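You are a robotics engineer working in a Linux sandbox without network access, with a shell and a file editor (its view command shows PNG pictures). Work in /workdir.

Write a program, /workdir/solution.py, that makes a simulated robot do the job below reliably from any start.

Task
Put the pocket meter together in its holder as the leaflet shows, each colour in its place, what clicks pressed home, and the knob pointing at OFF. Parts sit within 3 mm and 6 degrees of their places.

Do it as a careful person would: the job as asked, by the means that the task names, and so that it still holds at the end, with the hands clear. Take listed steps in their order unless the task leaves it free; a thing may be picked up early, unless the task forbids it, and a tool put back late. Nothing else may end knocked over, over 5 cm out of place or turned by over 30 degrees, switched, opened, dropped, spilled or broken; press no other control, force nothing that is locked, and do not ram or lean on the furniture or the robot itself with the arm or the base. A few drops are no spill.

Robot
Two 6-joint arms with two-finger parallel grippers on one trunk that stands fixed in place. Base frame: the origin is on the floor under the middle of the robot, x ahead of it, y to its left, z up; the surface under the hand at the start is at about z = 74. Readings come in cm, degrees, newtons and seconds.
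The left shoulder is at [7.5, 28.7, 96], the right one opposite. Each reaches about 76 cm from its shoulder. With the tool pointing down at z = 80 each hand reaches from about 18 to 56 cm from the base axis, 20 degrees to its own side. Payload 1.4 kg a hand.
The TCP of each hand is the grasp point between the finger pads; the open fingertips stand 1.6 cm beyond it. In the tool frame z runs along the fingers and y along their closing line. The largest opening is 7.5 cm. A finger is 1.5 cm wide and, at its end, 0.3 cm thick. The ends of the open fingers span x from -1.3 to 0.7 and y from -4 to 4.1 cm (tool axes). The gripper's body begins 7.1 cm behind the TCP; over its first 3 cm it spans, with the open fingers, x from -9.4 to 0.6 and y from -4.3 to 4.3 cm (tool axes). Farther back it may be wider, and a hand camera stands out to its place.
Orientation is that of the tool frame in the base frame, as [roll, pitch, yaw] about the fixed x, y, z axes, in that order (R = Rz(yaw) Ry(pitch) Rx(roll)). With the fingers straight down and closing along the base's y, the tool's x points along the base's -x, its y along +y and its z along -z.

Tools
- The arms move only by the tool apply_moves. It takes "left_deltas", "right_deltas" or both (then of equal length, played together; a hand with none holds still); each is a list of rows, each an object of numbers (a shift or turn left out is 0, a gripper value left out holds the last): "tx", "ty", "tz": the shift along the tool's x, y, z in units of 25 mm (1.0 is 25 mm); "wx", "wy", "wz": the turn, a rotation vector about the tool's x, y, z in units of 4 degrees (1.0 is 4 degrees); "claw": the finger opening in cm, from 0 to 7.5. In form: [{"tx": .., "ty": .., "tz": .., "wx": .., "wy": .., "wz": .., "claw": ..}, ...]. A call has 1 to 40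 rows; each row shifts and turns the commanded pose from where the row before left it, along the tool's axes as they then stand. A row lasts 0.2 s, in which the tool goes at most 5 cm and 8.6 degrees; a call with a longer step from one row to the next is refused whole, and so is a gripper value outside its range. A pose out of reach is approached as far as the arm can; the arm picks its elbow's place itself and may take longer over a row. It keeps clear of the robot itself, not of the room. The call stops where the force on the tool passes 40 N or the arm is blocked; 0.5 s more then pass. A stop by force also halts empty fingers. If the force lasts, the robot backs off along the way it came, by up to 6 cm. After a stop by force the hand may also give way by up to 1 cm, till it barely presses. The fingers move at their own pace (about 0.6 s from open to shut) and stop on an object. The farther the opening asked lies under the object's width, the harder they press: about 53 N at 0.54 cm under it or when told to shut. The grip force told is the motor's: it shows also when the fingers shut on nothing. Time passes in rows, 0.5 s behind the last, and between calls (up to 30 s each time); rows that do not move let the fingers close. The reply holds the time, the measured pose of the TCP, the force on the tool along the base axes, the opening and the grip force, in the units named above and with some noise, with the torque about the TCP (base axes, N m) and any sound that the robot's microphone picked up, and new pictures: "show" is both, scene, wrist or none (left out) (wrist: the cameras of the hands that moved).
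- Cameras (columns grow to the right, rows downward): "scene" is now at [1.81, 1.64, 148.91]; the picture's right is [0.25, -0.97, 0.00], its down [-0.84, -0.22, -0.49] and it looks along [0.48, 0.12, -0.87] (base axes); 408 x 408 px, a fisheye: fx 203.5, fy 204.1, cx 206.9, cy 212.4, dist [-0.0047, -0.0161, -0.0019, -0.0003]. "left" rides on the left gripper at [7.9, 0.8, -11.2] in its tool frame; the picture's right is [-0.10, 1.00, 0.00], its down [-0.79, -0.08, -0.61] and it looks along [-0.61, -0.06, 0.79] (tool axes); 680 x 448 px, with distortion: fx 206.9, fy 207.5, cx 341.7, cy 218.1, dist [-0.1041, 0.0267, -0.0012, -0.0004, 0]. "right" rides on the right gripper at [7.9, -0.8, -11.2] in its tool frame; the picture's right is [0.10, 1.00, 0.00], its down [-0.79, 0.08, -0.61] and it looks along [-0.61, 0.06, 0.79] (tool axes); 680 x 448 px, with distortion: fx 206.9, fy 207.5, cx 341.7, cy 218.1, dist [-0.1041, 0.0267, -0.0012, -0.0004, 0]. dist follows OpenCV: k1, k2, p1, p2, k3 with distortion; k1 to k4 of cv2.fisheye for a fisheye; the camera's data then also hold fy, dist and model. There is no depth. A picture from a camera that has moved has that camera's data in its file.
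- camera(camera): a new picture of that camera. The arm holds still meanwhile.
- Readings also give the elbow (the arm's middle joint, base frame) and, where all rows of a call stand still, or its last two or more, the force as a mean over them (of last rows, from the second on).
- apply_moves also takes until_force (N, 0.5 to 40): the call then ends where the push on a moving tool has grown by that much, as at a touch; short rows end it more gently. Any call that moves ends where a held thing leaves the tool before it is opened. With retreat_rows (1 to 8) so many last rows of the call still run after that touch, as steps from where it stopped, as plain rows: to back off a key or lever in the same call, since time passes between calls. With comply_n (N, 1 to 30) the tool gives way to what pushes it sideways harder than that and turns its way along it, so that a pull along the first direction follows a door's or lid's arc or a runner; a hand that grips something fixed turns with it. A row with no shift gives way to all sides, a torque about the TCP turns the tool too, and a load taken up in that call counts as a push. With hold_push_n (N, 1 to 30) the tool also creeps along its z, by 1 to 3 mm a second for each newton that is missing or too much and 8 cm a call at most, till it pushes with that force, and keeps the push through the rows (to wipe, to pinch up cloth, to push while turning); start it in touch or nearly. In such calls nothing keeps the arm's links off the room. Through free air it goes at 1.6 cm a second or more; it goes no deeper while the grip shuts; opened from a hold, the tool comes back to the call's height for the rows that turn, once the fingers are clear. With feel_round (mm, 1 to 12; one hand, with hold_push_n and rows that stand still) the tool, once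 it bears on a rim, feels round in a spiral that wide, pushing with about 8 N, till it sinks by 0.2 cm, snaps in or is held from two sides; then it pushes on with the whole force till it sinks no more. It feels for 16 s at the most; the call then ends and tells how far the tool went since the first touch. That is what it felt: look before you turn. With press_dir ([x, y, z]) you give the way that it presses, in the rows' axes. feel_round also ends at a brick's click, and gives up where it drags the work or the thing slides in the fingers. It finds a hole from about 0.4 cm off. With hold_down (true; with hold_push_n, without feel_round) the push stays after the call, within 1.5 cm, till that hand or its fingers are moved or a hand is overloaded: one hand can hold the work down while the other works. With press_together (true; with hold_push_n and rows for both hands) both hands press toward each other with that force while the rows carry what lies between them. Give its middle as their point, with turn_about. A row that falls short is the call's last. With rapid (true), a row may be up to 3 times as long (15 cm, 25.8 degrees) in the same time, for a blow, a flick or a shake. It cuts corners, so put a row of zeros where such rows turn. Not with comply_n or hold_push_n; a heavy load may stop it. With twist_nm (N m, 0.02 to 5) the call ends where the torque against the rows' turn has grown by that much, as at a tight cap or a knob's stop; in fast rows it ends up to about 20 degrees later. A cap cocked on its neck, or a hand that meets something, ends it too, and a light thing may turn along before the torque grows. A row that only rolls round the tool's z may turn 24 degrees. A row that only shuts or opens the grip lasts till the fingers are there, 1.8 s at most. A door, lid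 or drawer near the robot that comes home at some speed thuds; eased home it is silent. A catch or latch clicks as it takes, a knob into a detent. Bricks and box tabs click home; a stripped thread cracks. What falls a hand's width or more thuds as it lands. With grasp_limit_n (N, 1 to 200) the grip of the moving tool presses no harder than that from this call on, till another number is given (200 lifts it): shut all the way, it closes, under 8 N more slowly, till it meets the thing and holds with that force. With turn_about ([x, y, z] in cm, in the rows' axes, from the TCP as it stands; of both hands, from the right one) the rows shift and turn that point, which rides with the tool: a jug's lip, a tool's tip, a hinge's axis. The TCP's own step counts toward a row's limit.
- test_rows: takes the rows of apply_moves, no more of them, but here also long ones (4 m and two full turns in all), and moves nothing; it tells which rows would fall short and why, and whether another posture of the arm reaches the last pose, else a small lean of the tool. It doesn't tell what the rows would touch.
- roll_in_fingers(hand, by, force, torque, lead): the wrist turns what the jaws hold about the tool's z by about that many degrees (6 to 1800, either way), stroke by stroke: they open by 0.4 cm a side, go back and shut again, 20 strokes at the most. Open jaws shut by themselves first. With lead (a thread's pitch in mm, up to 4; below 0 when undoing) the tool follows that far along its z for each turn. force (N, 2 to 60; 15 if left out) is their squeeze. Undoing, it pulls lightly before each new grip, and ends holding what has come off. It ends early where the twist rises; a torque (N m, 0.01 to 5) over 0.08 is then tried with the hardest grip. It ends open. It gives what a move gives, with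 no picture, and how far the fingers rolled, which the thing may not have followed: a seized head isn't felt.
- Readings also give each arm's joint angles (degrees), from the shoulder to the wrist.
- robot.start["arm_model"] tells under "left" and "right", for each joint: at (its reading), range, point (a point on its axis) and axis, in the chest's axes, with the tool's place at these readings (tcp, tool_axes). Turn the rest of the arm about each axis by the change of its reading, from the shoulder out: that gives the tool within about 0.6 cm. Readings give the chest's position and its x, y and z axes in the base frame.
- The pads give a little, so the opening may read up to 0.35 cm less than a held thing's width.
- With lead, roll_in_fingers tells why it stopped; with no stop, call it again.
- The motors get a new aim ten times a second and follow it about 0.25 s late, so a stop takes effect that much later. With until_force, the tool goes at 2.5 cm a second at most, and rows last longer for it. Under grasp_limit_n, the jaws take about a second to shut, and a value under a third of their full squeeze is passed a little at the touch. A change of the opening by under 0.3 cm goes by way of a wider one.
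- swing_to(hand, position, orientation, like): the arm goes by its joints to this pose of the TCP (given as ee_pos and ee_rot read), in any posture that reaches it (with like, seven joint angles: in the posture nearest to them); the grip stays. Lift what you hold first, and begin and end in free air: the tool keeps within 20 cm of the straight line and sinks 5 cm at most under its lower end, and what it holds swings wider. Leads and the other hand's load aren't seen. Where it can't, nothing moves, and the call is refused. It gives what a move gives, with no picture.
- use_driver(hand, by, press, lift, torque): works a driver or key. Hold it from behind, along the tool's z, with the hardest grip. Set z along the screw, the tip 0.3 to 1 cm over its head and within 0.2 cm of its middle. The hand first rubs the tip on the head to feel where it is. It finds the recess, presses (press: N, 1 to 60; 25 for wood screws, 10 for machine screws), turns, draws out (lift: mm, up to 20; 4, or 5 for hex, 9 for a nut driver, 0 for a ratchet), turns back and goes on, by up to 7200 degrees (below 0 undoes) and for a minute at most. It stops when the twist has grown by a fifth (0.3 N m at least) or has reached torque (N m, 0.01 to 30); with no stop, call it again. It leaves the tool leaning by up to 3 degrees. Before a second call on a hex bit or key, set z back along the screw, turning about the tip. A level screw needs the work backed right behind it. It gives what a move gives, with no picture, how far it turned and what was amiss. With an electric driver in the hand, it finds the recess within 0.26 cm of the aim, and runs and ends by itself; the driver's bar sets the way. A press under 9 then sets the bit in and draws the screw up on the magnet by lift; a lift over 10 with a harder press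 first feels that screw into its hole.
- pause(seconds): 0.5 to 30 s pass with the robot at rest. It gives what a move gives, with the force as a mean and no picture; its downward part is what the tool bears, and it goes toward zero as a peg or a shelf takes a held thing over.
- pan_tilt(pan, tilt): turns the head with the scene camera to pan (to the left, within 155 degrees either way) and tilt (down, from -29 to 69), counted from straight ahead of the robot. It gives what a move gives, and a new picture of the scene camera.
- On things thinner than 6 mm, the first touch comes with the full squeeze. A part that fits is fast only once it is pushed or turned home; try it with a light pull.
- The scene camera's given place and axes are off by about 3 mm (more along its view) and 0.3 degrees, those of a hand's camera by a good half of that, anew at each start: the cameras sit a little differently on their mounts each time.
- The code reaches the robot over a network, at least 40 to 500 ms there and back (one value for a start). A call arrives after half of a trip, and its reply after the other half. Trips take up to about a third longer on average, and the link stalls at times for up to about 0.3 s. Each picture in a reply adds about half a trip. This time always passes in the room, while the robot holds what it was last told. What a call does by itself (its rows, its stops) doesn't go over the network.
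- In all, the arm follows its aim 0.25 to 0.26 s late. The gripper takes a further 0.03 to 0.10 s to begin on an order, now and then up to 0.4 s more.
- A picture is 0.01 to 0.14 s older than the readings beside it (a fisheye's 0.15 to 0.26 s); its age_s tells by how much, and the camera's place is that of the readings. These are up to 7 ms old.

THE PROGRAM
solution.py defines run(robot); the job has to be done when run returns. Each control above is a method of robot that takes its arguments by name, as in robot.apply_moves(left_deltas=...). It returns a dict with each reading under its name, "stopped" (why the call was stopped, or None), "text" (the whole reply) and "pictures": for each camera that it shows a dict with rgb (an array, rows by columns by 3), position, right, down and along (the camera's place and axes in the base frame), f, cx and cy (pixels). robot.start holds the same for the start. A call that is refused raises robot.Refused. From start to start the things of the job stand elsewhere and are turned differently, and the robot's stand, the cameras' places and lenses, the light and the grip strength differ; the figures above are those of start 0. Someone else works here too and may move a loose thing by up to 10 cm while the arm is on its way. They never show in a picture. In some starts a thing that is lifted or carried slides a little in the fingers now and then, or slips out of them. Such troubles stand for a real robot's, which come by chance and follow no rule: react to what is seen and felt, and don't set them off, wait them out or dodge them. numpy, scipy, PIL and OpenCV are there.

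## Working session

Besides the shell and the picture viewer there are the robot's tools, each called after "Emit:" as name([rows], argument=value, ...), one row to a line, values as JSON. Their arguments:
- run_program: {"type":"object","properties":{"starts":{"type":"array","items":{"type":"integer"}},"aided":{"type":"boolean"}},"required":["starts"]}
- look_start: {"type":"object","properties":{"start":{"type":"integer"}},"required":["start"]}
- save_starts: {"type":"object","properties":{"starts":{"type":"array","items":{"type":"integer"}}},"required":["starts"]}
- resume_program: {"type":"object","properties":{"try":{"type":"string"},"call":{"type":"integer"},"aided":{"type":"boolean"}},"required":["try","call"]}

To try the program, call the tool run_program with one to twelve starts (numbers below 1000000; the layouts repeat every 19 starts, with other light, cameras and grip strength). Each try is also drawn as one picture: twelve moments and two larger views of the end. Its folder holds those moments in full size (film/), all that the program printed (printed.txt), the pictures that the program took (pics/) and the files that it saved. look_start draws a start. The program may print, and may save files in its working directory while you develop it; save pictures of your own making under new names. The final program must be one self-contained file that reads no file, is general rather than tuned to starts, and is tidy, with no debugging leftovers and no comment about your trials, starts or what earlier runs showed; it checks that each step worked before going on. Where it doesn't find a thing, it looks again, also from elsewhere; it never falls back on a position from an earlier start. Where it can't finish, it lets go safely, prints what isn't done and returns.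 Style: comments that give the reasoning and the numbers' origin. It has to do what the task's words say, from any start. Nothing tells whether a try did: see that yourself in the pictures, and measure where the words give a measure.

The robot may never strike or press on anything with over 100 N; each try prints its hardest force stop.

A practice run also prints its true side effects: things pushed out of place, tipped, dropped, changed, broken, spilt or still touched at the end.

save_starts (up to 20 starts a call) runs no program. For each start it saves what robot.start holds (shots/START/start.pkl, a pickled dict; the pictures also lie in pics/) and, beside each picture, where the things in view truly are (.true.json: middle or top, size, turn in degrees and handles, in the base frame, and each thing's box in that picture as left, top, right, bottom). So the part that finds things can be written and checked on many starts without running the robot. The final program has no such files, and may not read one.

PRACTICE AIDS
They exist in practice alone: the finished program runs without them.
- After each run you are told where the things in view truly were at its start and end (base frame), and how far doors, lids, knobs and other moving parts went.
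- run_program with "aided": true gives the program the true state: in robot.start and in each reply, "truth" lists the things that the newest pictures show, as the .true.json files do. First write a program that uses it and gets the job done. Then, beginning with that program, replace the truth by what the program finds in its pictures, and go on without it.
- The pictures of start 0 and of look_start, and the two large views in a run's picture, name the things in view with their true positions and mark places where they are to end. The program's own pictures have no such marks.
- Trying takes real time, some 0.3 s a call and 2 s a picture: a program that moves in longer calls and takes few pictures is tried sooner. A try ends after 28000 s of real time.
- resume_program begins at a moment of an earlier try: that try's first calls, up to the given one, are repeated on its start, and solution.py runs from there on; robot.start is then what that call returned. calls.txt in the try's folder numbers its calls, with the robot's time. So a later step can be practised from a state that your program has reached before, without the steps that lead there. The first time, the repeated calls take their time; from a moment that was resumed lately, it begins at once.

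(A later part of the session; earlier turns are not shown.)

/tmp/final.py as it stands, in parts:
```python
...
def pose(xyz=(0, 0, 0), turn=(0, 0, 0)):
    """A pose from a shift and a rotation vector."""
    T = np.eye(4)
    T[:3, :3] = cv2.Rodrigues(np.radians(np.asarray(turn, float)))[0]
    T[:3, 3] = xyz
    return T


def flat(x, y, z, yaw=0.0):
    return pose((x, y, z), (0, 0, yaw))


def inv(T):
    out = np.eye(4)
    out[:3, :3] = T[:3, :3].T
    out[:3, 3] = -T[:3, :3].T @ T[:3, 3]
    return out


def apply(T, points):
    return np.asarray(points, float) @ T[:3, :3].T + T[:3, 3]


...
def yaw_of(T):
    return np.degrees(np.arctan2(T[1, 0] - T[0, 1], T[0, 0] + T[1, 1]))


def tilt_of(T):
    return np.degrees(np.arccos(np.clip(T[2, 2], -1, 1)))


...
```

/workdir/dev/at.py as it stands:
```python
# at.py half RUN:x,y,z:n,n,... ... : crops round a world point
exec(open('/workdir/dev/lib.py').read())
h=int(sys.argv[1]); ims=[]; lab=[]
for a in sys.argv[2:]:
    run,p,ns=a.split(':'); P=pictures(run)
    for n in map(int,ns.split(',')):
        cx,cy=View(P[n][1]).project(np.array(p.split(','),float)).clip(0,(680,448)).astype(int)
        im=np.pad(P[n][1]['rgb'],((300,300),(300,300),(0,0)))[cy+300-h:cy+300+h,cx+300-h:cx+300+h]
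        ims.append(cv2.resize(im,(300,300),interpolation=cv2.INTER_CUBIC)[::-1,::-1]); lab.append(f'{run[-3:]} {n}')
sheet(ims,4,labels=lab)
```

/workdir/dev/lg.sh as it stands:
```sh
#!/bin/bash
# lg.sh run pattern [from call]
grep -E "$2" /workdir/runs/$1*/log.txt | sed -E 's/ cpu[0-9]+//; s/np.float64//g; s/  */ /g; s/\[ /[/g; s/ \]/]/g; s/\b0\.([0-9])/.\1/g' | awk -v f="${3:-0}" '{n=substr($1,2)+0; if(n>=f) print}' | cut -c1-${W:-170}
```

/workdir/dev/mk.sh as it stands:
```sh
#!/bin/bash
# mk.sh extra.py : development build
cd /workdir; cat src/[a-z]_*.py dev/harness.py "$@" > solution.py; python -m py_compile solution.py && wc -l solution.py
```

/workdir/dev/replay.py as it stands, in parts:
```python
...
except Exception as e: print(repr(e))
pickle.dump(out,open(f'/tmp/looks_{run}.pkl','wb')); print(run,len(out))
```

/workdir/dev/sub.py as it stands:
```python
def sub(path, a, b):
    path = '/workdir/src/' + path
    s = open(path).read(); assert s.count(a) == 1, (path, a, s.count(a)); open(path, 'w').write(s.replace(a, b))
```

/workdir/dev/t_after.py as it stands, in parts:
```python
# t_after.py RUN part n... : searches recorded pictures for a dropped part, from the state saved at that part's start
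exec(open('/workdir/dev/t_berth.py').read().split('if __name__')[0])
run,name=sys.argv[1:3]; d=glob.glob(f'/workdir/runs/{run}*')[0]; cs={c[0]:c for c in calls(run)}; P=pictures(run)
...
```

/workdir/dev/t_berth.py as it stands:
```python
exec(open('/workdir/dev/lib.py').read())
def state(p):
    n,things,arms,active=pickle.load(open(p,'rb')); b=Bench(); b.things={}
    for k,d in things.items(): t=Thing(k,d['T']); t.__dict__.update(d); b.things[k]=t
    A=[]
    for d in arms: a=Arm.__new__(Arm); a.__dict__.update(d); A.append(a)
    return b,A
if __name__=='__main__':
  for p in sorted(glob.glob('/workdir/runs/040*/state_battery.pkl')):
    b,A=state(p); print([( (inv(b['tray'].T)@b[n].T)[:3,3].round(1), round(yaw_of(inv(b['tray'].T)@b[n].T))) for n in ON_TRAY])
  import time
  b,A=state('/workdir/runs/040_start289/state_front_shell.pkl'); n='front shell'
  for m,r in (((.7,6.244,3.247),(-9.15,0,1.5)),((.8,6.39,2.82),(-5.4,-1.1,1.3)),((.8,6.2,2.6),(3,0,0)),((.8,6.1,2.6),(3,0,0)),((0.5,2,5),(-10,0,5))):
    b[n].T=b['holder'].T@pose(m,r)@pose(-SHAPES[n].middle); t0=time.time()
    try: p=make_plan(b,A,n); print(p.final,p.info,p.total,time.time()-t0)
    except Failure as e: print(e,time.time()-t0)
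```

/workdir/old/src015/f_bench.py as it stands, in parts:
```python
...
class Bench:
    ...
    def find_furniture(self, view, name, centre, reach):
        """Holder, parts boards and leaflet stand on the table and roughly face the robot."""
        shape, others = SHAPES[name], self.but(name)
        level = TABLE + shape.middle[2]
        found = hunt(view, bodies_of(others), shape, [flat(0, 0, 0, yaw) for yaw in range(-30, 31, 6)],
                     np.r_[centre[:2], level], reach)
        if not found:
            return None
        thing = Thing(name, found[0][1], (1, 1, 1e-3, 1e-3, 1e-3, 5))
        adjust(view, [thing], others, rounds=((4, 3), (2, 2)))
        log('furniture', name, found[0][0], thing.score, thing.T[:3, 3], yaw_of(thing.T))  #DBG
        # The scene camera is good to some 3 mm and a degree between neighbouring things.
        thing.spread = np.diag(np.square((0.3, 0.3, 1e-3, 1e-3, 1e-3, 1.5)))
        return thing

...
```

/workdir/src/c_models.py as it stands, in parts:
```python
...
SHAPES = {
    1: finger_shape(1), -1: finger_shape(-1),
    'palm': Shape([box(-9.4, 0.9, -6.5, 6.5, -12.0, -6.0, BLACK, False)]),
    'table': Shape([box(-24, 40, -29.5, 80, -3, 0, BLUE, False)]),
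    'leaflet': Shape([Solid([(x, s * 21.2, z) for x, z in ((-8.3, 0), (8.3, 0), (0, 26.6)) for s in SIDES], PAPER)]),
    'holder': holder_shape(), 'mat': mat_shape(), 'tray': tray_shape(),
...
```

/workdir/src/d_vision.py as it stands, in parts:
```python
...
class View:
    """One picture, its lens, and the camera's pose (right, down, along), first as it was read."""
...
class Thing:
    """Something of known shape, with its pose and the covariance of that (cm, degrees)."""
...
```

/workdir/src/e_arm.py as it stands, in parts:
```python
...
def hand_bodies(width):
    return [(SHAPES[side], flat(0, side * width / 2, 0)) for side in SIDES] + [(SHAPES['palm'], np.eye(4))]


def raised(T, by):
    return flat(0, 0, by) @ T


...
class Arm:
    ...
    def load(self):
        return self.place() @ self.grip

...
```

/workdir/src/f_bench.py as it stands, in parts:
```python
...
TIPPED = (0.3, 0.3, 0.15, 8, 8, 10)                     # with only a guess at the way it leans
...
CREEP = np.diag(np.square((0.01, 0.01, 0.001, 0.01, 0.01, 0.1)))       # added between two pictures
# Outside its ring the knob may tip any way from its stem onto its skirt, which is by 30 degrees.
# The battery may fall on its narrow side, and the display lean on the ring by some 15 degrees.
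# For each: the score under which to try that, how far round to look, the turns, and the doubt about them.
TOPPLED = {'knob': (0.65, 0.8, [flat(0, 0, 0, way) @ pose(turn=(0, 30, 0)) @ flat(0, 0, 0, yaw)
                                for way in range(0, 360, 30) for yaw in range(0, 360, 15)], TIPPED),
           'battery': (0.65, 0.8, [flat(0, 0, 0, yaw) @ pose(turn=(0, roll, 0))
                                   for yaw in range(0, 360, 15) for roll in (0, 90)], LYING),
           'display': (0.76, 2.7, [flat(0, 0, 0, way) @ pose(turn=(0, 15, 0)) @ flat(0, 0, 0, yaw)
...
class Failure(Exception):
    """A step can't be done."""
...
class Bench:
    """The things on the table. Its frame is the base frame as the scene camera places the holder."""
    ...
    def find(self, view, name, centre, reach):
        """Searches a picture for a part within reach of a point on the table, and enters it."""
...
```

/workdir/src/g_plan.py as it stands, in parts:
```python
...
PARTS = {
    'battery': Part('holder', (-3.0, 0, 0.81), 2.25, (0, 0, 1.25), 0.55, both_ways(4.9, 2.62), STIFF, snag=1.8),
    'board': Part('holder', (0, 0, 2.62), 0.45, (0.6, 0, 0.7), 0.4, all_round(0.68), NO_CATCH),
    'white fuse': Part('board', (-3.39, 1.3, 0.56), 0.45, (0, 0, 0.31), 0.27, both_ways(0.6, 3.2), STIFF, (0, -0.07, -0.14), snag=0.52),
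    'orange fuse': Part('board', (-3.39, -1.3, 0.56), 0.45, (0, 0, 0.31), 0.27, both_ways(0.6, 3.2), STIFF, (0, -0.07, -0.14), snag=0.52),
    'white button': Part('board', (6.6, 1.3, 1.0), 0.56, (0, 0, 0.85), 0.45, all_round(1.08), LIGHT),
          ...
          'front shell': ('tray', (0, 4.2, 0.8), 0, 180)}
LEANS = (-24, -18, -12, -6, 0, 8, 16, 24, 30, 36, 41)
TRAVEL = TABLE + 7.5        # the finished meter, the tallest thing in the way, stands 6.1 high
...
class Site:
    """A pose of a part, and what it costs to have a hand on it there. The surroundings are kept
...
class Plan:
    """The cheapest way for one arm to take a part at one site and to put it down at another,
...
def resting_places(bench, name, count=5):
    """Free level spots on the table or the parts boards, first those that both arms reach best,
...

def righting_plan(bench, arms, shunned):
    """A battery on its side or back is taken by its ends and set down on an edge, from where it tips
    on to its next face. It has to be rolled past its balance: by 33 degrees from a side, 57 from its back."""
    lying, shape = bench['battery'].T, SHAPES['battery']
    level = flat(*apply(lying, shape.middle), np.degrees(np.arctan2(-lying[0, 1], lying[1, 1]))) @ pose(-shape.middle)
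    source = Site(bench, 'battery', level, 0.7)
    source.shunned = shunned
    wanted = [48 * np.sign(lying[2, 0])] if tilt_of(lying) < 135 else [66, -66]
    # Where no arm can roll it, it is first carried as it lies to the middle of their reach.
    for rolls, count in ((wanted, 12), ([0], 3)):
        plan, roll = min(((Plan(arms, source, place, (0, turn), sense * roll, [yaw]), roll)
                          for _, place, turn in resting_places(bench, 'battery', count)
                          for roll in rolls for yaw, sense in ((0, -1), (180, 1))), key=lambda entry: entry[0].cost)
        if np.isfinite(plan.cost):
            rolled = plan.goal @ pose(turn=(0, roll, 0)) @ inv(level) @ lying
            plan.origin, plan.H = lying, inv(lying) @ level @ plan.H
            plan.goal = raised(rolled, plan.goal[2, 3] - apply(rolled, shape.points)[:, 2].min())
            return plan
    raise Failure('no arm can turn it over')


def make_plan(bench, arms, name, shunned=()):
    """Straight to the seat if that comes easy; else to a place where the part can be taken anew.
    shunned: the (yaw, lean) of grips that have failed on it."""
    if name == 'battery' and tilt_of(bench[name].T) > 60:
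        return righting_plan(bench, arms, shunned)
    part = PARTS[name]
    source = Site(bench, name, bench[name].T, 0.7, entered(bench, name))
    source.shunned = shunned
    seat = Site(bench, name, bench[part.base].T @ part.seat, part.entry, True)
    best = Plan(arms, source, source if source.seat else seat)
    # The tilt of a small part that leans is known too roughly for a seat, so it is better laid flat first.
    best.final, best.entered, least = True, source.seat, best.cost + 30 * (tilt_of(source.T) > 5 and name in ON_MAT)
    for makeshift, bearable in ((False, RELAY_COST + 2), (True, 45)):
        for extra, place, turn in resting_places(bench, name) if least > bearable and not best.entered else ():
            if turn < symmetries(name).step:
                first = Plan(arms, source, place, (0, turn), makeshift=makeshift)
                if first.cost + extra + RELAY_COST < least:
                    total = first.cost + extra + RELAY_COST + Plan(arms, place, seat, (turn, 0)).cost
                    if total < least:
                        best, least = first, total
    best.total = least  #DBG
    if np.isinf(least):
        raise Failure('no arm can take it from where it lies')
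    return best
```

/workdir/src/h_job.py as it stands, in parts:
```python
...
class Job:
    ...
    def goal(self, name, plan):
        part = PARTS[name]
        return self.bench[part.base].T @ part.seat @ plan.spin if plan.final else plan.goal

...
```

```bash
cd /workdir && export OMP_NUM_THREADS=1 OPENBLAS_NUM_THREADS=1 && (UPTO=340 nohup python dev/replay.py 047_start371 > /tmp/r371.txt 2>&1 &) ; sleep 5; cd /workdir && python - <<'EOF'
exec(open('dev/sub.py').read())
sub('f_bench.py', """# Outside its ring the knob may tip any way from its stem onto its skirt, which is by 30 degrees.
""", """# Outside its ring the knob may tip any way from its stem onto its skirt, which is by 30 degrees, or roll
# on till it lies on its skirt and its bar's end (92), on its skirt and the bar's edge (136), or on the bar.
""")
sub('f_bench.py', """TOPPLED = {'knob': (0.65, 0.8, [flat(0, 0, 0, way) @ pose(turn=(0, 30, 0)) @ flat(0, 0, 0, yaw)
                                for way in range(0, 360, 30) for yaw in range(0, 360, 15)], TIPPED),""",
"""TOPPLED = {'knob': (0.65, 0.8, [flat(0, 0, 0, way) @ pose(turn=(0, 30, 0)) @ flat(0, 0, 0, yaw)
                                for way in range(0, 360, 30) for yaw in range(0, 360, 15)]
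                    + [flat(0, 0, 0, yaw) @ pose(turn=roll)
                       for yaw in range(0, 360, 15) for roll in ((0, 92, 0), (136, 0, 0), (180, 0, 0))], TIPPED),""")
s=open('src/g_plan.py').read()
a=s.index('def righting_plan'); b=s.index('def make_plan')
s=s[:a]+'''def righting_plan(bench, arms, name, shunned):
    """An overturned battery or knob is taken by the ends of the axis that it must roll about, and set down
    on an edge, from where it tips on to its next face. It has to be rolled past its balance: the battery
    by 33 degrees from a side and 57 from its back, the knob till it leans by under 69."""
    lying, shape, part = bench[name].T, SHAPES[name], PARTS[name]
    # The grip is planned on a level stand-in; `across` is the hand's yaw that closes along the axis.
    if name == 'battery':
        level = flat(*apply(lying, shape.middle), np.degrees(np.arctan2(-lying[0, 1], lying[1, 1]))) @ pose(-shape.middle)
        across, rolls = 0, [48 * np.sign(lying[2, 0])] if tilt_of(lying) < 135 else [66, -66]
    else:
        level = flat(*apply(lying, SKIRT), np.degrees(np.arctan2(lying[0, 2], -lying[1, 2]))) @ inv(pose(part.point))
        across, rolls = 90, [min(78, round(tilt_of(lying)) - 40)]
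    source = Site(bench, name, level, 0.7)
    source.shunned = shunned
    places = [(site, turn) for _, site, turn in resting_places(bench, name, 12) if not site.entry]

    def rolling(start, before, ends):
        return min(((Plan(arms, start, site, (before, turn), sense * roll, [yaw]), roll) for site, turn in ends
                    for roll in rolls for yaw, sense in ((across, -1), (across + 180, 1))), key=lambda entry: entry[0].cost)

    def with_rolling(first):
        ends = [(site, turn) for site, turn in places if site is first.target]
        return first.cost + rolling(first.target, round(yaw_of(first.spin)), ends)[0].cost

    plan, roll = rolling(source, 0, places)
    if np.isinf(plan.cost):     # then it is first carried as it lies to a place and a heading that allow it
        carries = [Plan(arms, source, site, (0, turn), 0, [across, across + 180]) for site, turn in places[:5 * 24]]
        plan, roll = min((first for first in carries if np.isfinite(first.cost)), key=with_rolling, default=None), 0
    if not plan:
        raise Failure('no arm can turn it over')
    rolled = plan.goal @ pose(part.point, roll * flat(0, 0, 0, across)[:3, 1]) @ inv(level @ pose(part.point)) @ lying
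    plan.origin, plan.H = lying, inv(lying) @ level @ plan.H
    plan.goal = raised(rolled, plan.goal[2, 3] - apply(rolled, shape.points)[:, 2].min())
    return plan


'''+s[b:]
s=s.replace("""    if name == 'battery' and tilt_of(bench[name].T) > 60:
        return righting_plan(bench, arms, shunned)""","""    if name in ('battery', 'knob') and tilt_of(bench[name].T) > 60:
        return righting_plan(bench, arms, name, shunned)""")
s=s.replace("LEANS = (-24,","SKIRT = (0, 0, 0.88)        # the middle of the knob's skirt\nLEANS = (-24,")
open('src/g_plan.py','w').write(s)
EOF
cat > dev/t_over.py <<'EOF'
exec(open('/workdir/dev/t_berth.py').read().split("if __name__")[0])
import time
def log(*a): 
    if os.environ.get('V'): print('    ',re.sub(' +',' ',' '.join(str(np.round(x,2) if isinstance(x,(float,np.ndarray)) else x) for x in a))[:200])
def setup(l):
    v=View({**l['pic'],'rgb':l['rgb']}); v.T=l['T']; v.riders=[(s,inv(l['mount'])@T) for s,T in hand_bodies(l['width'])]
    b=Bench(); b.things={k:Thing(k,T) for k,(T,sd) in l['things'].items() if k!='knob'}
    for k in b.things: b[k].seated=l['things'][k][1]
    return v,b
run=sys.argv[1]; c=np.array(eval(sys.argv[2])); L=pickle.load(open(f'/tmp/looks_{run}.pkl','rb'))
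b0,A=state(glob.glob(f'/workdir/runs/{run}*/state_*.pkl')[-1])
for n in map(int,sys.argv[3:]):
    v,b=setup(L[n]); t0=time.time(); ok=b.find(v,'knob',c,6)
    if not ok: print(n,'not found'); continue
    t=b['knob']; print(n,round(t.score,2),round(t.trust,2),apply(t.T,SKIRT).round(2),round(tilt_of(t.T)),t.T[:3,2].round(2),round(time.time()-t0,1))
    t0=time.time()
    try: p=make_plan(b,A,'knob'); print('   ',p.info,round(tilt_of(p.goal)),round(time.time()-t0,1))
    except Failure as e: print(e)
EOF
python dev/t_over.py 043_start335 "(34.7,-1.6,75)" 205 207 217 299 302 306 308
```

```text
205 0.86 1.71 [34.35 -1.42 75.97] 132 [ 0.43 -0.6  -0.67] 2.6
    ('right', np.float64(9.2), 'yaw', 126, 105, 'lean', 36, 1.0, (0, 0, 0), array([31. , -9.5, 74.8])) 54 2.9
207 0.73 1.47 [34.31 -1.43 76.03] 131 [ 0.44 -0.61 -0.66] 2.4
    ('right', np.float64(9.2), 'yaw', 125, 105, 'lean', 36, 1.0, (0, 0, 0), array([31. , -9.5, 74.8])) 53 2.7
217 0.74 1.45 [34.34 -1.44 75.96] 132 [ 0.41 -0.62 -0.66] 2.2
    ('right', np.float64(9.1), 'yaw', 124, 105, 'lean', 36, 1.0, (0, 0, 0), array([31. , -9.5, 74.8])) 54 2.9
Traceback (most recent call last):
  File "/workdir/dev/t_over.py", line 13, in <module>
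    v,b=setup(L[n]); t0=time.time(); ok=b.find(v,'knob',c,6)
              ~^^^
KeyError: 299
```

```bash
cd /workdir && export OMP_NUM_THREADS=1 OPENBLAS_NUM_THREADS=1 && sed -i 's/edge (136)/edge (133)/; s/(136, 0, 0)/(133, 0, 0)/' src/f_bench.py && cat > dev/t_over2.py <<'EOF'
exec(open('/workdir/dev/t_berth.py').read().split("if __name__")[0])
import time
b,A=state('/workdir/runs/047_start371/state_knob.pkl')
for xy in ((44.9,-9.4),(52,-16)):
  for yaw in range(0,360,45):
    T=flat(*xy,0,yaw)@pose(turn=(133,0,0))@inv(pose(SKIRT)); T=raised(T,74.8-apply(T,SHAPES['knob'].points)[:,2].min())
    b['knob'].T=T; t0=time.time()
    try:
        p=make_plan(b,A,'knob'); s=f"{p.info[0]} {p.info[1]} yaw {p.info[3]} {p.info[4]} lean {p.info[6]} {p.info[-1]} tilt {round(tilt_of(p.goal))} {round(time.time()-t0,1)}s"
        if tilt_of(p.goal)>70:
            b['knob'].T=p.goal; p=make_plan(b,A,'knob'); s+=f" | {p.info[0]} {p.info[1]} yaw {p.info[3]} {p.info[4]} lean {p.info[6]} {p.info[-1]} tilt {round(tilt_of(p.goal))}"
        print(xy,yaw,s)
    except Failure as e: print(xy,yaw,e)
b,A=state('/workdir/runs/047_start371/state_battery.pkl'); T0=b['battery'].T; m=SHAPES['battery'].middle
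for roll in (90,180):
  for yaw in (0,60,120):
    T=T0@pose(m,(0,0,yaw))@pose(turn=(0,roll,0))@pose(-m); b['battery'].T=raised(T,74.8-apply(T,SHAPES['battery'].points)[:,2].min()); t0=time.time()
    p=make_plan(b,A,'battery'); print(roll,yaw,f"{p.info[0]} {p.info[1]} yaw {p.info[3]} {p.info[4]} lean {p.info[6]} {p.info[-1]} tilt {round(tilt_of(p.goal))} {round(time.time()-t0,1)}s")
EOF
python dev/t_over2.py; cat /tmp/r371.txt
```

```text
(44.9, -9.4) 0 right 29.1 yaw 90 120 lean 36 [31.5 -7.8 74. ] tilt 55 0.7s
(44.9, -9.4) 45 right 3.2 yaw 315 120 lean 8 [32.2  2.2 74. ] tilt 133 6.5s | left 6.2 yaw 300 255 lean 36 [33.  12.2 74. ] tilt 55
(44.9, -9.4) 90 right 1.3 yaw 0 120 lean 8 [32.2  2.2 74. ] tilt 133 6.4s | left 6.2 yaw 300 255 lean 36 [33.  12.2 74. ] tilt 55
(44.9, -9.4) 135 no arm can turn it over
(44.9, -9.4) 180 right 25.9 yaw 90 105 lean 30 [32.2  2.2 74. ] tilt 133 5.3s | left 6.7 yaw 285 255 lean 36 [33.  12.2 74. ] tilt 55
(44.9, -9.4) 225 left 6.1 yaw 315 255 lean 36 [33.  12.2 74. ] tilt 55 2.5s
(44.9, -9.4) 270 right 7.4 yaw 0 120 lean 36 [31.5 -7.8 74. ] tilt 55 1.6s
(44.9, -9.4) 315 no arm can turn it over
(52, -16) 0 right 9.7 yaw 90 120 lean 36 [31.5 -7.8 74. ] tilt 55 2.1s
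(52, -16) 45 right 1.9 yaw 315 120 lean 8 [32.2  2.2 74. ] tilt 133 5.6s | left 6.2 yaw 300 255 lean 36 [33.  12.2 74. ] tilt 55
(52, -16) 90 right 1.2 yaw 0 120 lean 8 [32.2  2.2 74. ] tilt 133 4.9s | left 6.2 yaw 300 255 lean 36 [33.  12.2 74. ] tilt 55
(52, -16) 135 right 1.4 yaw 45 120 lean 8 [32.2  2.2 74. ] tilt 133 4.8s | left 6.2 yaw 300 255 lean 36 [33.  12.2 74. ] tilt 55
(52, -16) 180 right 2.4 yaw 270 45 lean 8 [36.2 -5.  74. ] tilt 133 5.9s | right 6.6 yaw 45 120 lean 36 [31.5 -7.8 74. ] tilt 55
(52, -16) 225 right 9.3 yaw 315 120 lean 36 [31.5 -7.8 74. ] tilt 55 1.7s
(52, -16) 270 right 6.9 yaw 0 120 lean 36 [31.5 -7.8 74. ] tilt 55 1.1s
(52, -16) 315 right 7.2 yaw 45 120 lean 36 [31.5 -7.8 74. ] tilt 55 1.1s
90 0 right 2.9 yaw 46 45 lean 30 [35.5 -5.  74. ] tilt 90 5.3s
Failure('no arm can take it from where it lies')
047_start371 108
Traceback (most recent call last):
  File "/workdir/dev/t_over2.py", line 18, in <module>
    p=make_plan(b,A,'battery'); print(roll,yaw,f"{p.info[0]} {p.info[1]} yaw {p.info[3]} {p.info[4]} lean {p.info[6]} {p.info[-1]} tilt {round(tilt_of(p.goal))} {round(time.time()-t0,1)}s")
  File "/workdir/src/g_plan.py", line 270, in make_plan
    return righting_plan(bench, arms, name, shunned)
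  File "/workdir/src/g_plan.py", line 259, in righting_plan
    raise Failure('no arm can turn it over')
Failure: no arm can turn it over
```

```bash
cd /workdir && export OMP_NUM_THREADS=1 OPENBLAS_NUM_THREADS=1 && sed -i 's/\[min(78, round/[min(75, round/' src/g_plan.py && python dev/t_over.py 047_start371 "(44.9,-9.4,75)" 163 314 316 318 321 323; cat > /tmp/tb.py <<'EOF'
exec(open('/workdir/dev/t_berth.py').read().split("if __name__")[0])
new=righting_plan
s=open('/workdir/old/src047/g_plan.py').read(); exec(s[s.index('def righting_plan'):s.index('def make_plan')]); old=righting_plan
b,A=state('/workdir/runs/047_start371/state_battery.pkl'); T0=b['battery'].T; m=SHAPES['battery'].middle
for roll in (90,180):
  for yaw in (0,60,180):
    T=T0@pose(m,(0,0,yaw))@pose(turn=(0,roll,0))@pose(-m); b['battery'].T=raised(T,74.8-apply(T,SHAPES['battery'].points)[:,2].min())
    for f in (lambda:old(b,A,()),lambda:new(b,A,'battery',())):
        try: p=f(); print(roll,yaw,f"{p.info[0]} {p.info[1]} yaw {p.info[3]} {p.info[4]} lean {p.info[6]} {p.info[-1]} tilt {round(tilt_of(p.goal))}",apply(p.goal,m).round(2))
        except Failure as e: print(roll,yaw,e)
EOF
python /tmp/tb.py; bash dev/mk.sh dev/main.py
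```

```text
163 0.6 1.05 [45.32 -9.31 76.08] 129 [-0.77  0.07 -0.63] 2.4
    ('right', np.float64(7.1), 'yaw', 355, 105, 'lean', 36, 1.0, (0, 0, 0), array([ 36., -10.,  74.])) 54 1.5
314 0.76 1.42 [45.26 -9.39 76.16] 123 [-0.84 -0.05 -0.54] 2.0
    ('right', np.float64(6.7), 'yaw', 3, 105, 'lean', 36, 1.0, (0, 0, 0), array([ 36., -10.,  74.])) 48 1.4
316 0.57 1.24 [45.15 -9.34 75.94] 134 [-0.72  0.   -0.69] 2.1
    ('right', np.float64(6.9), 'yaw', 0, 105, 'lean', 36, 1.0, (0, 0, 0), array([ 36., -10.,  74.])) 59 1.5
318 0.6 1.15 [45.32 -9.33 75.97] 134 [-0.72  0.03 -0.69] 1.8
    ('right', np.float64(7.0), 'yaw', 358, 105, 'lean', 36, 1.0, (0, 0, 0), array([ 36.2, -10. ,  74. ])) 59 1.6
321 0.73 1.3 [45.29 -9.38 76.11] 122 [-0.84 -0.04 -0.53] 2.6
    ('right', np.float64(6.7), 'yaw', 3, 105, 'lean', 36, 1.0, (0, 0, 0), array([ 36., -10.,  74.])) 47 1.5
323 0.56 0.99 [45.17 -9.46 76.21] 122 [-0.85  0.02 -0.53] 3.3
    ('right', np.float64(6.9), 'yaw', 359, 105, 'lean', 36, 1.0, (0, 0, 0), array([ 36., -10.,  74.])) 47 1.5
90 0 right 2.9 yaw 46 45 lean 30 [36.  0. 74.] tilt 90 [36.    0.   75.31]
90 0 right 2.9 yaw 46 45 lean 30 [35.5 -5.  74. ] tilt 90 [35.5  -5.   75.31]
90 60 no arm can turn it over
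90 60 no arm can turn it over
90 180 right 2.9 yaw 46 30 lean 30 [ 35.2 -10.   74. ] tilt 42 [35.79 -9.69 75.42]
90 180 right 2.9 yaw 46 30 lean 30 [ 35.2 -10.   74. ] tilt 42 [ 34.99 -10.15  75.42]
180 0 right 4.4 yaw 46 105 lean 30 [30.8 -7.8 74. ] tilt 114 [30.55 -7.01 75.49]
180 0 right 4.4 yaw 46 105 lean 30 [30.8 -7.8 74. ] tilt 114 [30.85 -8.11 75.49]
180 60 no arm can turn it over
180 60 no arm can turn it over
180 180 right 4.4 yaw 46 105 lean 30 [30.8 -7.8 74. ] tilt 114 [30.55 -7.01 75.49]
180 180 right 4.4 yaw 46 105 lean 30 [30.8 -7.8 74. ] tilt 114 [30.85 -8.11 75.49]
2094 solution.py
```

Emit:
run_program(starts=[335,371])

```text
start 335: the program ran to its end; ended at 592 s after 328 calls; force stops 0; side effects: none; picture: runs/048_start335/film.png
truly, at the start (base frame, cm): meter board middle [36.8, 20.3, 77.1], turned -102.0 degrees; display block middle [47.9, -8.0, 75.5], turned 99.0 degrees; switch rotor middle [39.6, -2.4, 75.5], turned -83.0 degrees; block battery middle [45.8, -0.8, 75.6], turned 89.0 degrees; white fuse middle [29.8, -6.6, 75.9], turned -83.0 degrees; orange fuse middle [29.3, -2.7, 75.9], turned -83.0 degrees; white button middle [33.0, -16.2, 75.5], turned -150.0 degrees; black button middle [34.7, -8.5, 75.5], turned -177.0 degrees; meter front shell middle [38.6, 28.8, 75.7], turned -102.0 degrees; range knob middle [38.9, -7.7, 75.9], turned 35.0 degrees; black socket collar middle [38.7, -13.2, 75.3], turned -37.0 degrees; red socket collar middle [42.9, -12.0, 75.3], turned 61.0 degrees; parts board middle [37.7, 24.7, 74.9], turned -102.0 degrees; meter back shell middle [38.5, 8.0, 75.8], turned -90.0 degrees; parts board middle [38.2, -7.6, 75.0], turned -83.0 degrees; folded grey t-shirt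 middle [36.9, -38.7, 76.9], turned -89.0 degrees
truly, at the end (base frame, cm): meter board middle [38.4, 8.0, 77.9], turned -90.0 degrees; display block middle [42.6, 8.0, 77.5], turned 90.0 degrees; white button middle [45.0, 9.3, 78.3], turned -120.0 degrees; black button middle [45.0, 6.7, 78.3], turned -164.0 degrees; meter front shell middle [38.5, 8.0, 77.7], turned -90.0 degrees; range knob middle [39.1, 8.0, 79.0], turned -90.0 degrees; black socket collar middle [31.9, 9.3, 79.1], turned 9.0 degrees; folded grey t-shirt middle [36.9, -38.7, 76.9], turned -89.0 degrees; remote control middle [24.5, -60.5, 74.8], turned -88.0 degrees; folded grey t-shirt middle [37.6, -38.4, 74.9], turned -91.0 degrees; mended tuner middle [40.4, -60.0, 74.9], turned -2.0 degrees; parts board middle [37.7, 24.7, 74.9], turned -102.0 degrees; battery pack middle [50.7, -63.0, 74.8], turned -94.0 degrees
The meter is together, with the knob at OFF.

start 371: the program ran to its end; ended at 860 s after 394 calls; force stops 0; side effects: none; picture: runs/048_start371/film.png
truly, at the start (base frame, cm): meter board middle [50.6, 16.5, 77.1], turned -75.0 degrees; display block middle [60.1, -15.8, 75.5], turned 10.0 degrees; switch rotor middle [52.6, -11.2, 75.5], turned -88.0 degrees; block battery middle [59.8, -9.7, 75.6], turned -43.0 degrees; white fuse middle [42.3, -12.7, 75.9], turned -88.0 degrees; orange fuse middle [42.1, -8.7, 75.9], turned -88.0 degrees; white button middle [49.5, -22.4, 75.5], turned -12.0 degrees; black button middle [43.4, -20.6, 75.5], turned 33.0 degrees; meter front shell middle [48.4, 24.9, 75.7], turned -75.0 degrees; range knob middle [52.3, -16.1, 75.9], turned -11.0 degrees; black socket collar middle [47.0, -6.9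, 75.3], turned -67.0 degrees; red socket collar middle [61.0, -20.3, 75.3], turned 139.0 degrees; meter back shell middle [48.5, 3.0, 75.8], turned -90.0 degrees; parts board middle [49.4, 20.9, 74.9], turned -75.0 degrees; parts board middle [50.5, -14.4, 75.0], turned -88.0 degrees; folded grey t-shirt middle [46.9, -43.7, 76.9], turned -89.0 degrees
truly, at the end (base frame, cm): meter board middle [48.5, 3.0, 77.9], turned -90.0 degrees; display block middle [52.7, 3.0, 77.5], turned 90.0 degrees; switch rotor middle [49.1, 3.0, 77.5], turned -75.0 degrees; white button middle [55.1, 4.3, 78.3], turned 3.0 degrees; black button middle [55.1, 1.7, 78.3], turned 49.0 degrees; meter front shell middle [48.5, 3.0, 77.7], turned -90.0 degrees; range knob middle [49.1, 3.0, 79.0], turned -90.0 degrees; black socket collar middle [41.9, 4.3, 79.1], turned -53.0 degrees; red socket collar middle [41.9, 1.7, 79.1], turned 169.0 degrees; folded grey t-shirt middle [46.9, -43.7, 76.9], turned -89.0 degrees; remote control middle [34.5, -65.5, 74.8], turned -88.0 degrees; folded grey t-shirt middle [47.6, -43.4, 74.9], turned -91.0 degrees; mended tuner middle [50.3, -65.0, 74.9], turned -2.0 degrees; parts board middle [49.4, 20.9, 74.9], turned -75.0 degrees; green plug middle [60.7, 59.4, 74.6], turned 90.0 degrees
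Pressed and seen in place, but with no click heard: white fuse, orange fuse.
The meter is together, with the knob at OFF.
```

```bash
cd /workdir; for s in 335 371; do W=170 dev/lg.sh 048_start$s 'PLAN knob|find knob|INTERR|BACK|SNAP knob|SEAT knob'; done; W=150 dev/lg.sh 047_start377 'PLAN (front|knob)|RESTORE|CAME|SNAP|SEAT |press|  in |height|POP|pop' 270 | head -60
```

```text
[12 27s] find knob merit .77 score .91 134 [39.36 -7.08 74.8] 125.77 .03 [[.77, .91], [.71, .7], [.64, .59], [.64, .79], [.61, .61]]
[257 462s] SNAP knob call 257
[257 462s] PLAN knob True ('left', (2.9), 'yaw', 36, 270, 'lean', 8, 1.0, (0, 0, 0), array([39.4, 8.6, 78.]))
[278 500s] SEAT knob True .91 161 [0. -0. -.02 -.03 -0. -.06] .9 [.01 -.01 -.04 -.17 -.16 -.14]
[327 585s] SEAT knob True .85 167 [.02 -0. -0. -.03 .03 .56] .84 [.02 -.01 -.04 -.04 .29 1.69]
[12 32s] find knob merit .76 score .86 132 [52.72 -15.82 74.8] 79.14 .03 [[.76, .85], [.71, .65], [.66, .86], [.65, .84], [.64, .52]]
[320 700s] SNAP knob call 320
[320 700s] PLAN knob True ('right', (3.8), 'yaw', 80, 1, 'lean', 24, 1.0, (0, 0, 0), array([49.3, 3.3, 78.]))
[340 748s] SEAT knob True .89 154 [.01 -0. -.02 .01 .11 .03] .87 [.02 -.01 -.04 -.18 .57 -.04]
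[393 852s] SEAT knob True .77 159 [.01 -0. -0. -.04 .09 -.05] .76 [.03 -0. -.04 -.66 .67 -.5]
[274 530s] press7 [-.07 .24 .31 9.73 .26 -.27] [.3, -.1, 12.9] 5.99 False
[275 532s] press12 [-.09 .25 .28 9.75 .32 -.28] [-1.2, .2, 17.2] 5.99 False
[276 534s] press17 [-.14 .24 .24 9.7 .41 -.28] [.2, .6, 23.3] 5.99 False
[277 536s] press22 [-.15 .24 .16 9.73 .49 -.28] [-.1, .3, 26.2] 5.99 False
[281 542s] SEAT front shell False .5 403 [.02 -.05 .03 .17 .08 -.21] .78 [-.02 .19 .53 9.43 -.23 -.39]
[281 542s] PLAN front shell True ('left', (.7), 'yaw', 0, 0, 'lean', 8, 1.0, (0, 0, 0), array([38.9, 8.2, 76.8]))
[302 602s] in [-.07 .03 0. .33 .51 .06] [-2.4, 1.3, 4.1] 5.98 False
[303 604s] press7 [-.07 .11 -.04 .54 .42 .08] [-.3, .7, 9.2] 5.98 False
[304 604s] height .03
[305 613s] press12 [-.09 .1 -.1 .47 .25 .06] [1.9, .3, 15.4] 5.98 False
[306 615s] press17 [-.11 .14 -.14 .57 .29 .08] [1.5, -.2, 21.2] 5.98 False
[307 617s] press22 [-.15 .17 -.18 .62 .34 .08] [-1.1, .6, 25.5] 5.98 False
[311 622s] SEAT front shell False .78 401 [-.01 -.03 .05 0. .07 .08] .78 [-.01 -.03 .08 .04 .02 .06]
[311 622s] PLAN front shell True ('left', (.5), 'yaw', 0, 0, 'lean', 8, 1.0, (0, 0, 0), array([38.9, 8.2, 76.9]))
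[320 650s] press7 [-.07 .14 -.04 .03 .28 .08] [1.8, -1.2, 12.6] 5.98 False
[321 652s] press12 [-.09 .16 -.08 .1 .36 .08] [-2.2, .6, 16.3] 5.98 False
[322 654s] press17 [-.09 .19 -.11 .19 .35 .1] [-1.1, 1.0, 20.5] 5.98 False
[323 656s] press22 [-.12 .25 -.18 .31 .38 .11] [-.3, .6, 25.9] 5.96 False
[327 661s] SEAT front shell False .77 404 [0. .02 .05 -.09 .06 .04] .77 [0. .01 .07 -.32 .02 .05]
[327 661s] PLAN knob True ('left', (.5), 'yaw', 0, 0, 'lean', 8, 1.0, (0, 0, 0), array([39.5, 8.2, 78.]))
[338 678s] press7 [-.01 .07 -.09 .37 -.02 .07] [-.4, -.2, 10.9] .81 False
[339 680s] press12 [-.02 .12 -.14 .5 0. .08] [-.7, -.5, 15.2] .81 False
[343 685s] SEAT knob False .84 143 [.02 -0. -.01 -.01 .04 .06] .85 [0. 0. -.04 .09 .25 -.04]
[343 685s] SNAP black_collar call 343
[373 738s] in [-.01 .05 -.19 .03 .21 -.07] [-.8, -1.3, 3.3] 1.5 True
[376 742s] SEAT black collar True .71 111 [.01 .01 -.01 -.02 .03 0.] .81 [.02 .04 -.11 -3.66 1.28 .02]
[376 742s] SNAP red_collar call 376
[392 779s] in [.07 -.08 -.14 .32 .39 -.02] [-1.2, 1.7, 4.2] 1.49 True
[395 783s] SEAT red collar True .68 107 [0. .01 -.01 -.01 .02 0.] .7 [-0. -.01 -.07 .78 2.21 .05]
[397 787s] SEAT front shell True .81 382 [-.04 .04 .06 -.07 .01 .06] .82 [-.08 .07 .16 .09 .42 -.01]
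[397 787s] SEAT knob True .67 167 [.01 -0. -0. .03 .03 -.16] .65 [.04 -.02 -.1 -.29 -.1 -.46]
[397 787s] SEAT black collar True .81 105 [.01 0. -0. 0. -.03 -0.] .8 [.01 .01 -.09 .78 .97 -.05]
[397 787s] SEAT red collar True .56 102 [.01 .01 -.01 -.02 -0. 0.] .54 [.02 -0. -.04 -.04 .06 .05]
```

```bash
cd /workdir && cat dev/main.py; cat dev/harness.py | head -70; W=150 dev/lg.sh 047_start377 'PLAN (front|knob)|RESTORE|CAME|SNAP|SEAT |press|  in |height|POP|pop|review seated' 225 | head -22; grep -n -o -E "^ *[0-9]+|snap|pop|click" runs/047_start377/calls.txt | head -0
```

```text
def snapshot(job, tag):
    def thing(t): return {k: v for k, v in t.__dict__.items() if k != 'shape'}
    arms = [{k: (thing(v) if k == 'held' and v else v) for k, v in a.__dict__.items() if k not in ('robot', 'reply')} for a in job.arms]
    pickle.dump((REC.n, {k: thing(t) for k, t in job.bench.things.items()}, arms, job.active and job.active.side), open(f'state_{tag}.pkl', 'wb'))
    log('SNAP', tag, 'call', REC.n)
def restore(robot, path):
    n, things, arms, active = pickle.load(open(path, 'rb'))
    def thing(d):
        t = Thing(d['name'], d['T']); t.__dict__.update(d); return t
    job = RealJob.__new__(RealJob); job.robot = robot; robot.n = n; job.bench = Bench(); job.bench.things = {k: thing(d) for k, d in things.items()}
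    job.arms = []; job.plan = None
    for d in arms:
        a = Arm.__new__(Arm); a.__dict__.update(d); a.robot = robot; a.held = a.held and thing(a.held); job.arms.append(a)
    job.left, job.right = job.arms; job.active = active and getattr(job, active); job.survey = lambda: None
    return job
RealJob, real_run, real_fit = Job, run, Job.fit
def dev_fit(job, name):
    if not job.bench.seated(name):
        if list(PARTS).index(name) >= CFG.get('upto', 99): raise Failure('upto')
        snapshot(job, name.replace(' ', '_'))
    real_fit(job, name)
Job.fit = dev_fit
real_insert = Job.insert
def dev_insert(job, name, plan, offset):
    if plan.final and name in CFG.get('bias', {}):
        offset = np.array(CFG['bias'].pop(name)); log('BIAS', name, offset)
    return real_insert(job, name, plan, offset)
Job.insert = dev_insert
def run(robot):
    global REC, CFG, Job
    REC = robot = Rec(robot)
    CFG = json.load(open('/workdir/dev/cfg.json')) if os.path.exists('/workdir/dev/cfg.json') else {}
    if CFG.get('code'): exec(CFG['code'], globals())
    if CFG.get('state'):
        class Job(RealJob):
            def __new__(cls, robot): return restore(robot, CFG['state'])
    try:
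        real_run(robot)
    except Exception:
        log(traceback.format_exc()); print(traceback.format_exc()[-400:])


# ---------------------------------------------------------------- development harness
import os, pickle, time, json, sys, traceback
np.set_printoptions(suppress=True, linewidth=220, precision=2)
cv2.setNumThreads(1)
class Rec:
    """Counts and records the calls."""
    def __init__(s, robot, n=0):
        s.robot, s.start, s.Refused, s.n, s.t = robot, robot.start, robot.Refused, n, 0
        s.f = open('calls.pkl', 'wb'); s.dump('start', {}, robot.start)
    def dump(s, name, kw, r):
        r = dict(r)
        if r.get('pictures'): r['pictures'] = {c: {k: v for k, v in p.items() if k != 'rgb'} for c, p in r['pictures'].items()}
        pickle.dump((s.n, name, kw, r), s.f); s.f.flush()
    def __getattr__(s, name):
        if name.startswith('_'): raise AttributeError(name)
        def call(**kw):
            if s.n > globals().get('CFG', {}).get('maxcalls', 640): raise RuntimeError('too many calls')
            try: r = getattr(s.robot, name)(**kw)
            except s.Refused as e:
                log('REFUSED', name, e); raise
            s.n += 1; s.t = r.get('t', s.t); s.dump(name, kw, r)
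            if r.get('stopped'): log('STOPPED', r['stopped'])
            extra = {k: r[k] for k in r if k not in s.start and 'joints allow' not in k and 'mean force' not in k and k != 'stops so far'}
            if extra and name not in ('test_rows', 'camera'): log('EXTRA', extra)
            return r
        return call
REC = None
def log(*a):
    with open('log.txt', 'a') as f:
        print(f'[{REC.n} {REC.t:.0f}s cpu{time.process_time():.0f}]' if REC else '', *[round(x, 2) if isinstance(x, float) else x for x in a], file=f)
def start_number(): return int(os.getcwd().split('start')[-1].split('_')[0])
[239 460s] in [-.1 .09 .36 .13 .29 -.33] [-2.9, 2.2, 7.1] 2.78 False
[243 465s] review seated white button .48 .76 [.05 .04 .13 -1.54 -.3 -0.]
[243 465s] review seated black button .23 .7 [.07 -.01 .14 .29 .57 0.]
[257 490s] in [-.22 .18 .13 .39 .64 .05] [-3.2, .9, 4.5] 2.77 False
[258 492s] press7 [-.26 .17 .08 .35 .76 .04] [-1.4, -.5, 9.0] 2.77 False
[259 492s] height -.14
[260 495s] press12 [-.14 -.22 -.52 -.44 .81 -.14] [-.1, -.6, 12.5] 2.78 False
[264 500s] review seated white button .31 .71 [-.01 -.11 .19 1.93 .4 0.]
[264 500s] review seated black button .42 .84 [-.06 .06 -.31 -.14 -.14 0.]
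[264 500s] review seated front shell .4 .96 [-0. .26 .11 8.95 .48 -.41]
[264 500s] SEAT knob False .84 164 [.02 -0. -.03 -.05 .04 .25] .72 [.03 -.21 -.18 -3.62 -.48 .31]
[264 500s] RESTORE front shell [-0. .25 .18 9.22 .4 -.27]
[264 500s] SNAP front_shell call 264
[264 500s] PLAN front shell True ('left', (11.9), 'yaw', 0, 0, 'lean', 8, 1.0, (0, 0, 0), array([38.9, 8.5, 77.]))
[267 508s] review seated white button .25 .62 [.06 -.08 .25 .66 .57 -0.]
[269 512s] review seated black button .19 .69 [.04 -.15 .22 1.16 .35 0.]
[273 522s] review seated white button .38 .5 [.02 -.04 .05 .53 .59 -0.]
[273 522s] review seated black button .41 .47 [0. -.04 .05 .21 .04 -0.]
[274 530s] press7 [-.07 .24 .31 9.73 .26 -.27] [.3, -.1, 12.9] 5.99 False
[275 532s] press12 [-.09 .25 .28 9.75 .32 -.28] [-1.2, .2, 17.2] 5.99 False
[276 534s] press17 [-.14 .24 .24 9.7 .41 -.28] [.2, .6, 23.3] 5.99 False
[277 536s] press22 [-.15 .24 .16 9.73 .49 -.28] [-.1, .3, 26.2] 5.99 False
```

```bash
cd /workdir && W=150 dev/lg.sh 047_start377 'PLAN (front|knob)|RESTORE|CAME|SNAP|SEAT |press|  in |height|EXTRA' 195 | head -24; grep -c . runs/047_start377/log.txt; grep -n "EXTRA" runs/047_start377/log.txt | cut -c1-130 | tail -12; python dev/at.py 70 047_start377:39,8.2,78:222,224,226,243,259,264,281,343,397 || ls runs/047_start377/pics | grep png | sed -n 68,90p | tr '\n' ' '
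```

```text
[196 375s] SEAT display False .82 187 [0. -.03 -0. -.02 -.18 .12] .84 [.06 -.07 -0. -1.14 -1.74 -.96]
[196 375s] SNAP front_shell call 196
[196 375s] PLAN front shell True ('left', (.3), 'yaw', 344, 0, 'lean', 8, 1.0, (0, 0, 0), array([38.9, 8.2, 76.8]))
[216 416s] EXTRA {'heard': 'snap'}
[216 416s] in [-.07 .11 -.01 .31 .54 .13] [-1.5, 2.6, 5.4] 5.99 True
[219 420s] SEAT front shell True .75 437 [-.02 .03 .07 -.08 -.1 .12] .75 [-.02 .03 .09 -.12 -.16 .11]
[219 420s] SNAP knob call 219
[219 420s] PLAN knob True ('left', (3.6), 'yaw', 67, 270, 'lean', 8, 1.0, (0, 0, 0), array([39.5, 8.3, 78.]))
[239 460s] in [-.1 .09 .36 .13 .29 -.33] [-2.9, 2.2, 7.1] 2.78 False
[240 462s] EXTRA {'heard': 'snap'}
[257 490s] in [-.22 .18 .13 .39 .64 .05] [-3.2, .9, 4.5] 2.77 False
[258 492s] press7 [-.26 .17 .08 .35 .76 .04] [-1.4, -.5, 9.0] 2.77 False
[259 492s] height -.14
[260 495s] press12 [-.14 -.22 -.52 -.44 .81 -.14] [-.1, -.6, 12.5] 2.78 False
[264 500s] SEAT knob False .84 164 [.02 -0. -.03 -.05 .04 .25] .72 [.03 -.21 -.18 -3.62 -.48 .31]
[264 500s] RESTORE front shell [-0. .25 .18 9.22 .4 -.27]
[264 500s] SNAP front_shell call 264
[264 500s] PLAN front shell True ('left', (11.9), 'yaw', 0, 0, 'lean', 8, 1.0, (0, 0, 0), array([38.9, 8.5, 77.]))
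[274 530s] press7 [-.07 .24 .31 9.73 .26 -.27] [.3, -.1, 12.9] 5.99 False
[275 532s] press12 [-.09 .25 .28 9.75 .32 -.28] [-1.2, .2, 17.2] 5.99 False
[276 534s] press17 [-.14 .24 .24 9.7 .41 -.28] [.2, .6, 23.3] 5.99 False
[277 536s] press22 [-.15 .24 .16 9.73 .49 -.28] [-.1, .3, 26.2] 5.99 False
[281 542s] SEAT front shell False .5 403 [.02 -.05 .03 .17 .08 -.21] .78 [-.02 .19 .53 9.43 -.23 -.39]
[281 542s] PLAN front shell True ('left', (.7), 'yaw', 0, 0, 'lean', 8, 1.0, (0, 0, 0), array([38.9, 8.2, 76.8]))
757
79:[39 84s cpu13] EXTRA {'heard': 'snap'}
158:[86 175s cpu23] EXTRA {'heard': 'snap'}
192:[108 214s cpu28] EXTRA {'heard': 'snap'}
227:[130 253s cpu30] EXTRA {'heard': 'snap'}
256:[148 286s cpu32] EXTRA {'heard': 'snap'}
375:[216 416s cpu40] EXTRA {'heard': 'snap'}
419:[240 462s cpu42] EXTRA {'heard': 'snap'}
713:[373 738s cpu118] EXTRA {'heard': 'snap'}
745:[392 779s cpu121] EXTRA {'heard': 'snap'}
231_right.png 236_left.png 238_left.png 244_left.png 248_left.png 250_left.png 252_left.png 256_left.png 260_left.png 262_left.png 266_left.png 269_left.png 272_left.png 277_left.png 280_left.png 282_left.png 284_left.png 286_left.png 289_left.png 296_left.png 299_left.png 305_left.png 308_left.png Traceback (most recent call last):
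  File "/workdir/dev/at.py", line 7, in <module>
    cx,cy=View(P[n][1]).project(np.array(p.split(','),float)).clip(0,(680,448)).astype(int)
               ~^^^
KeyError: 226
```

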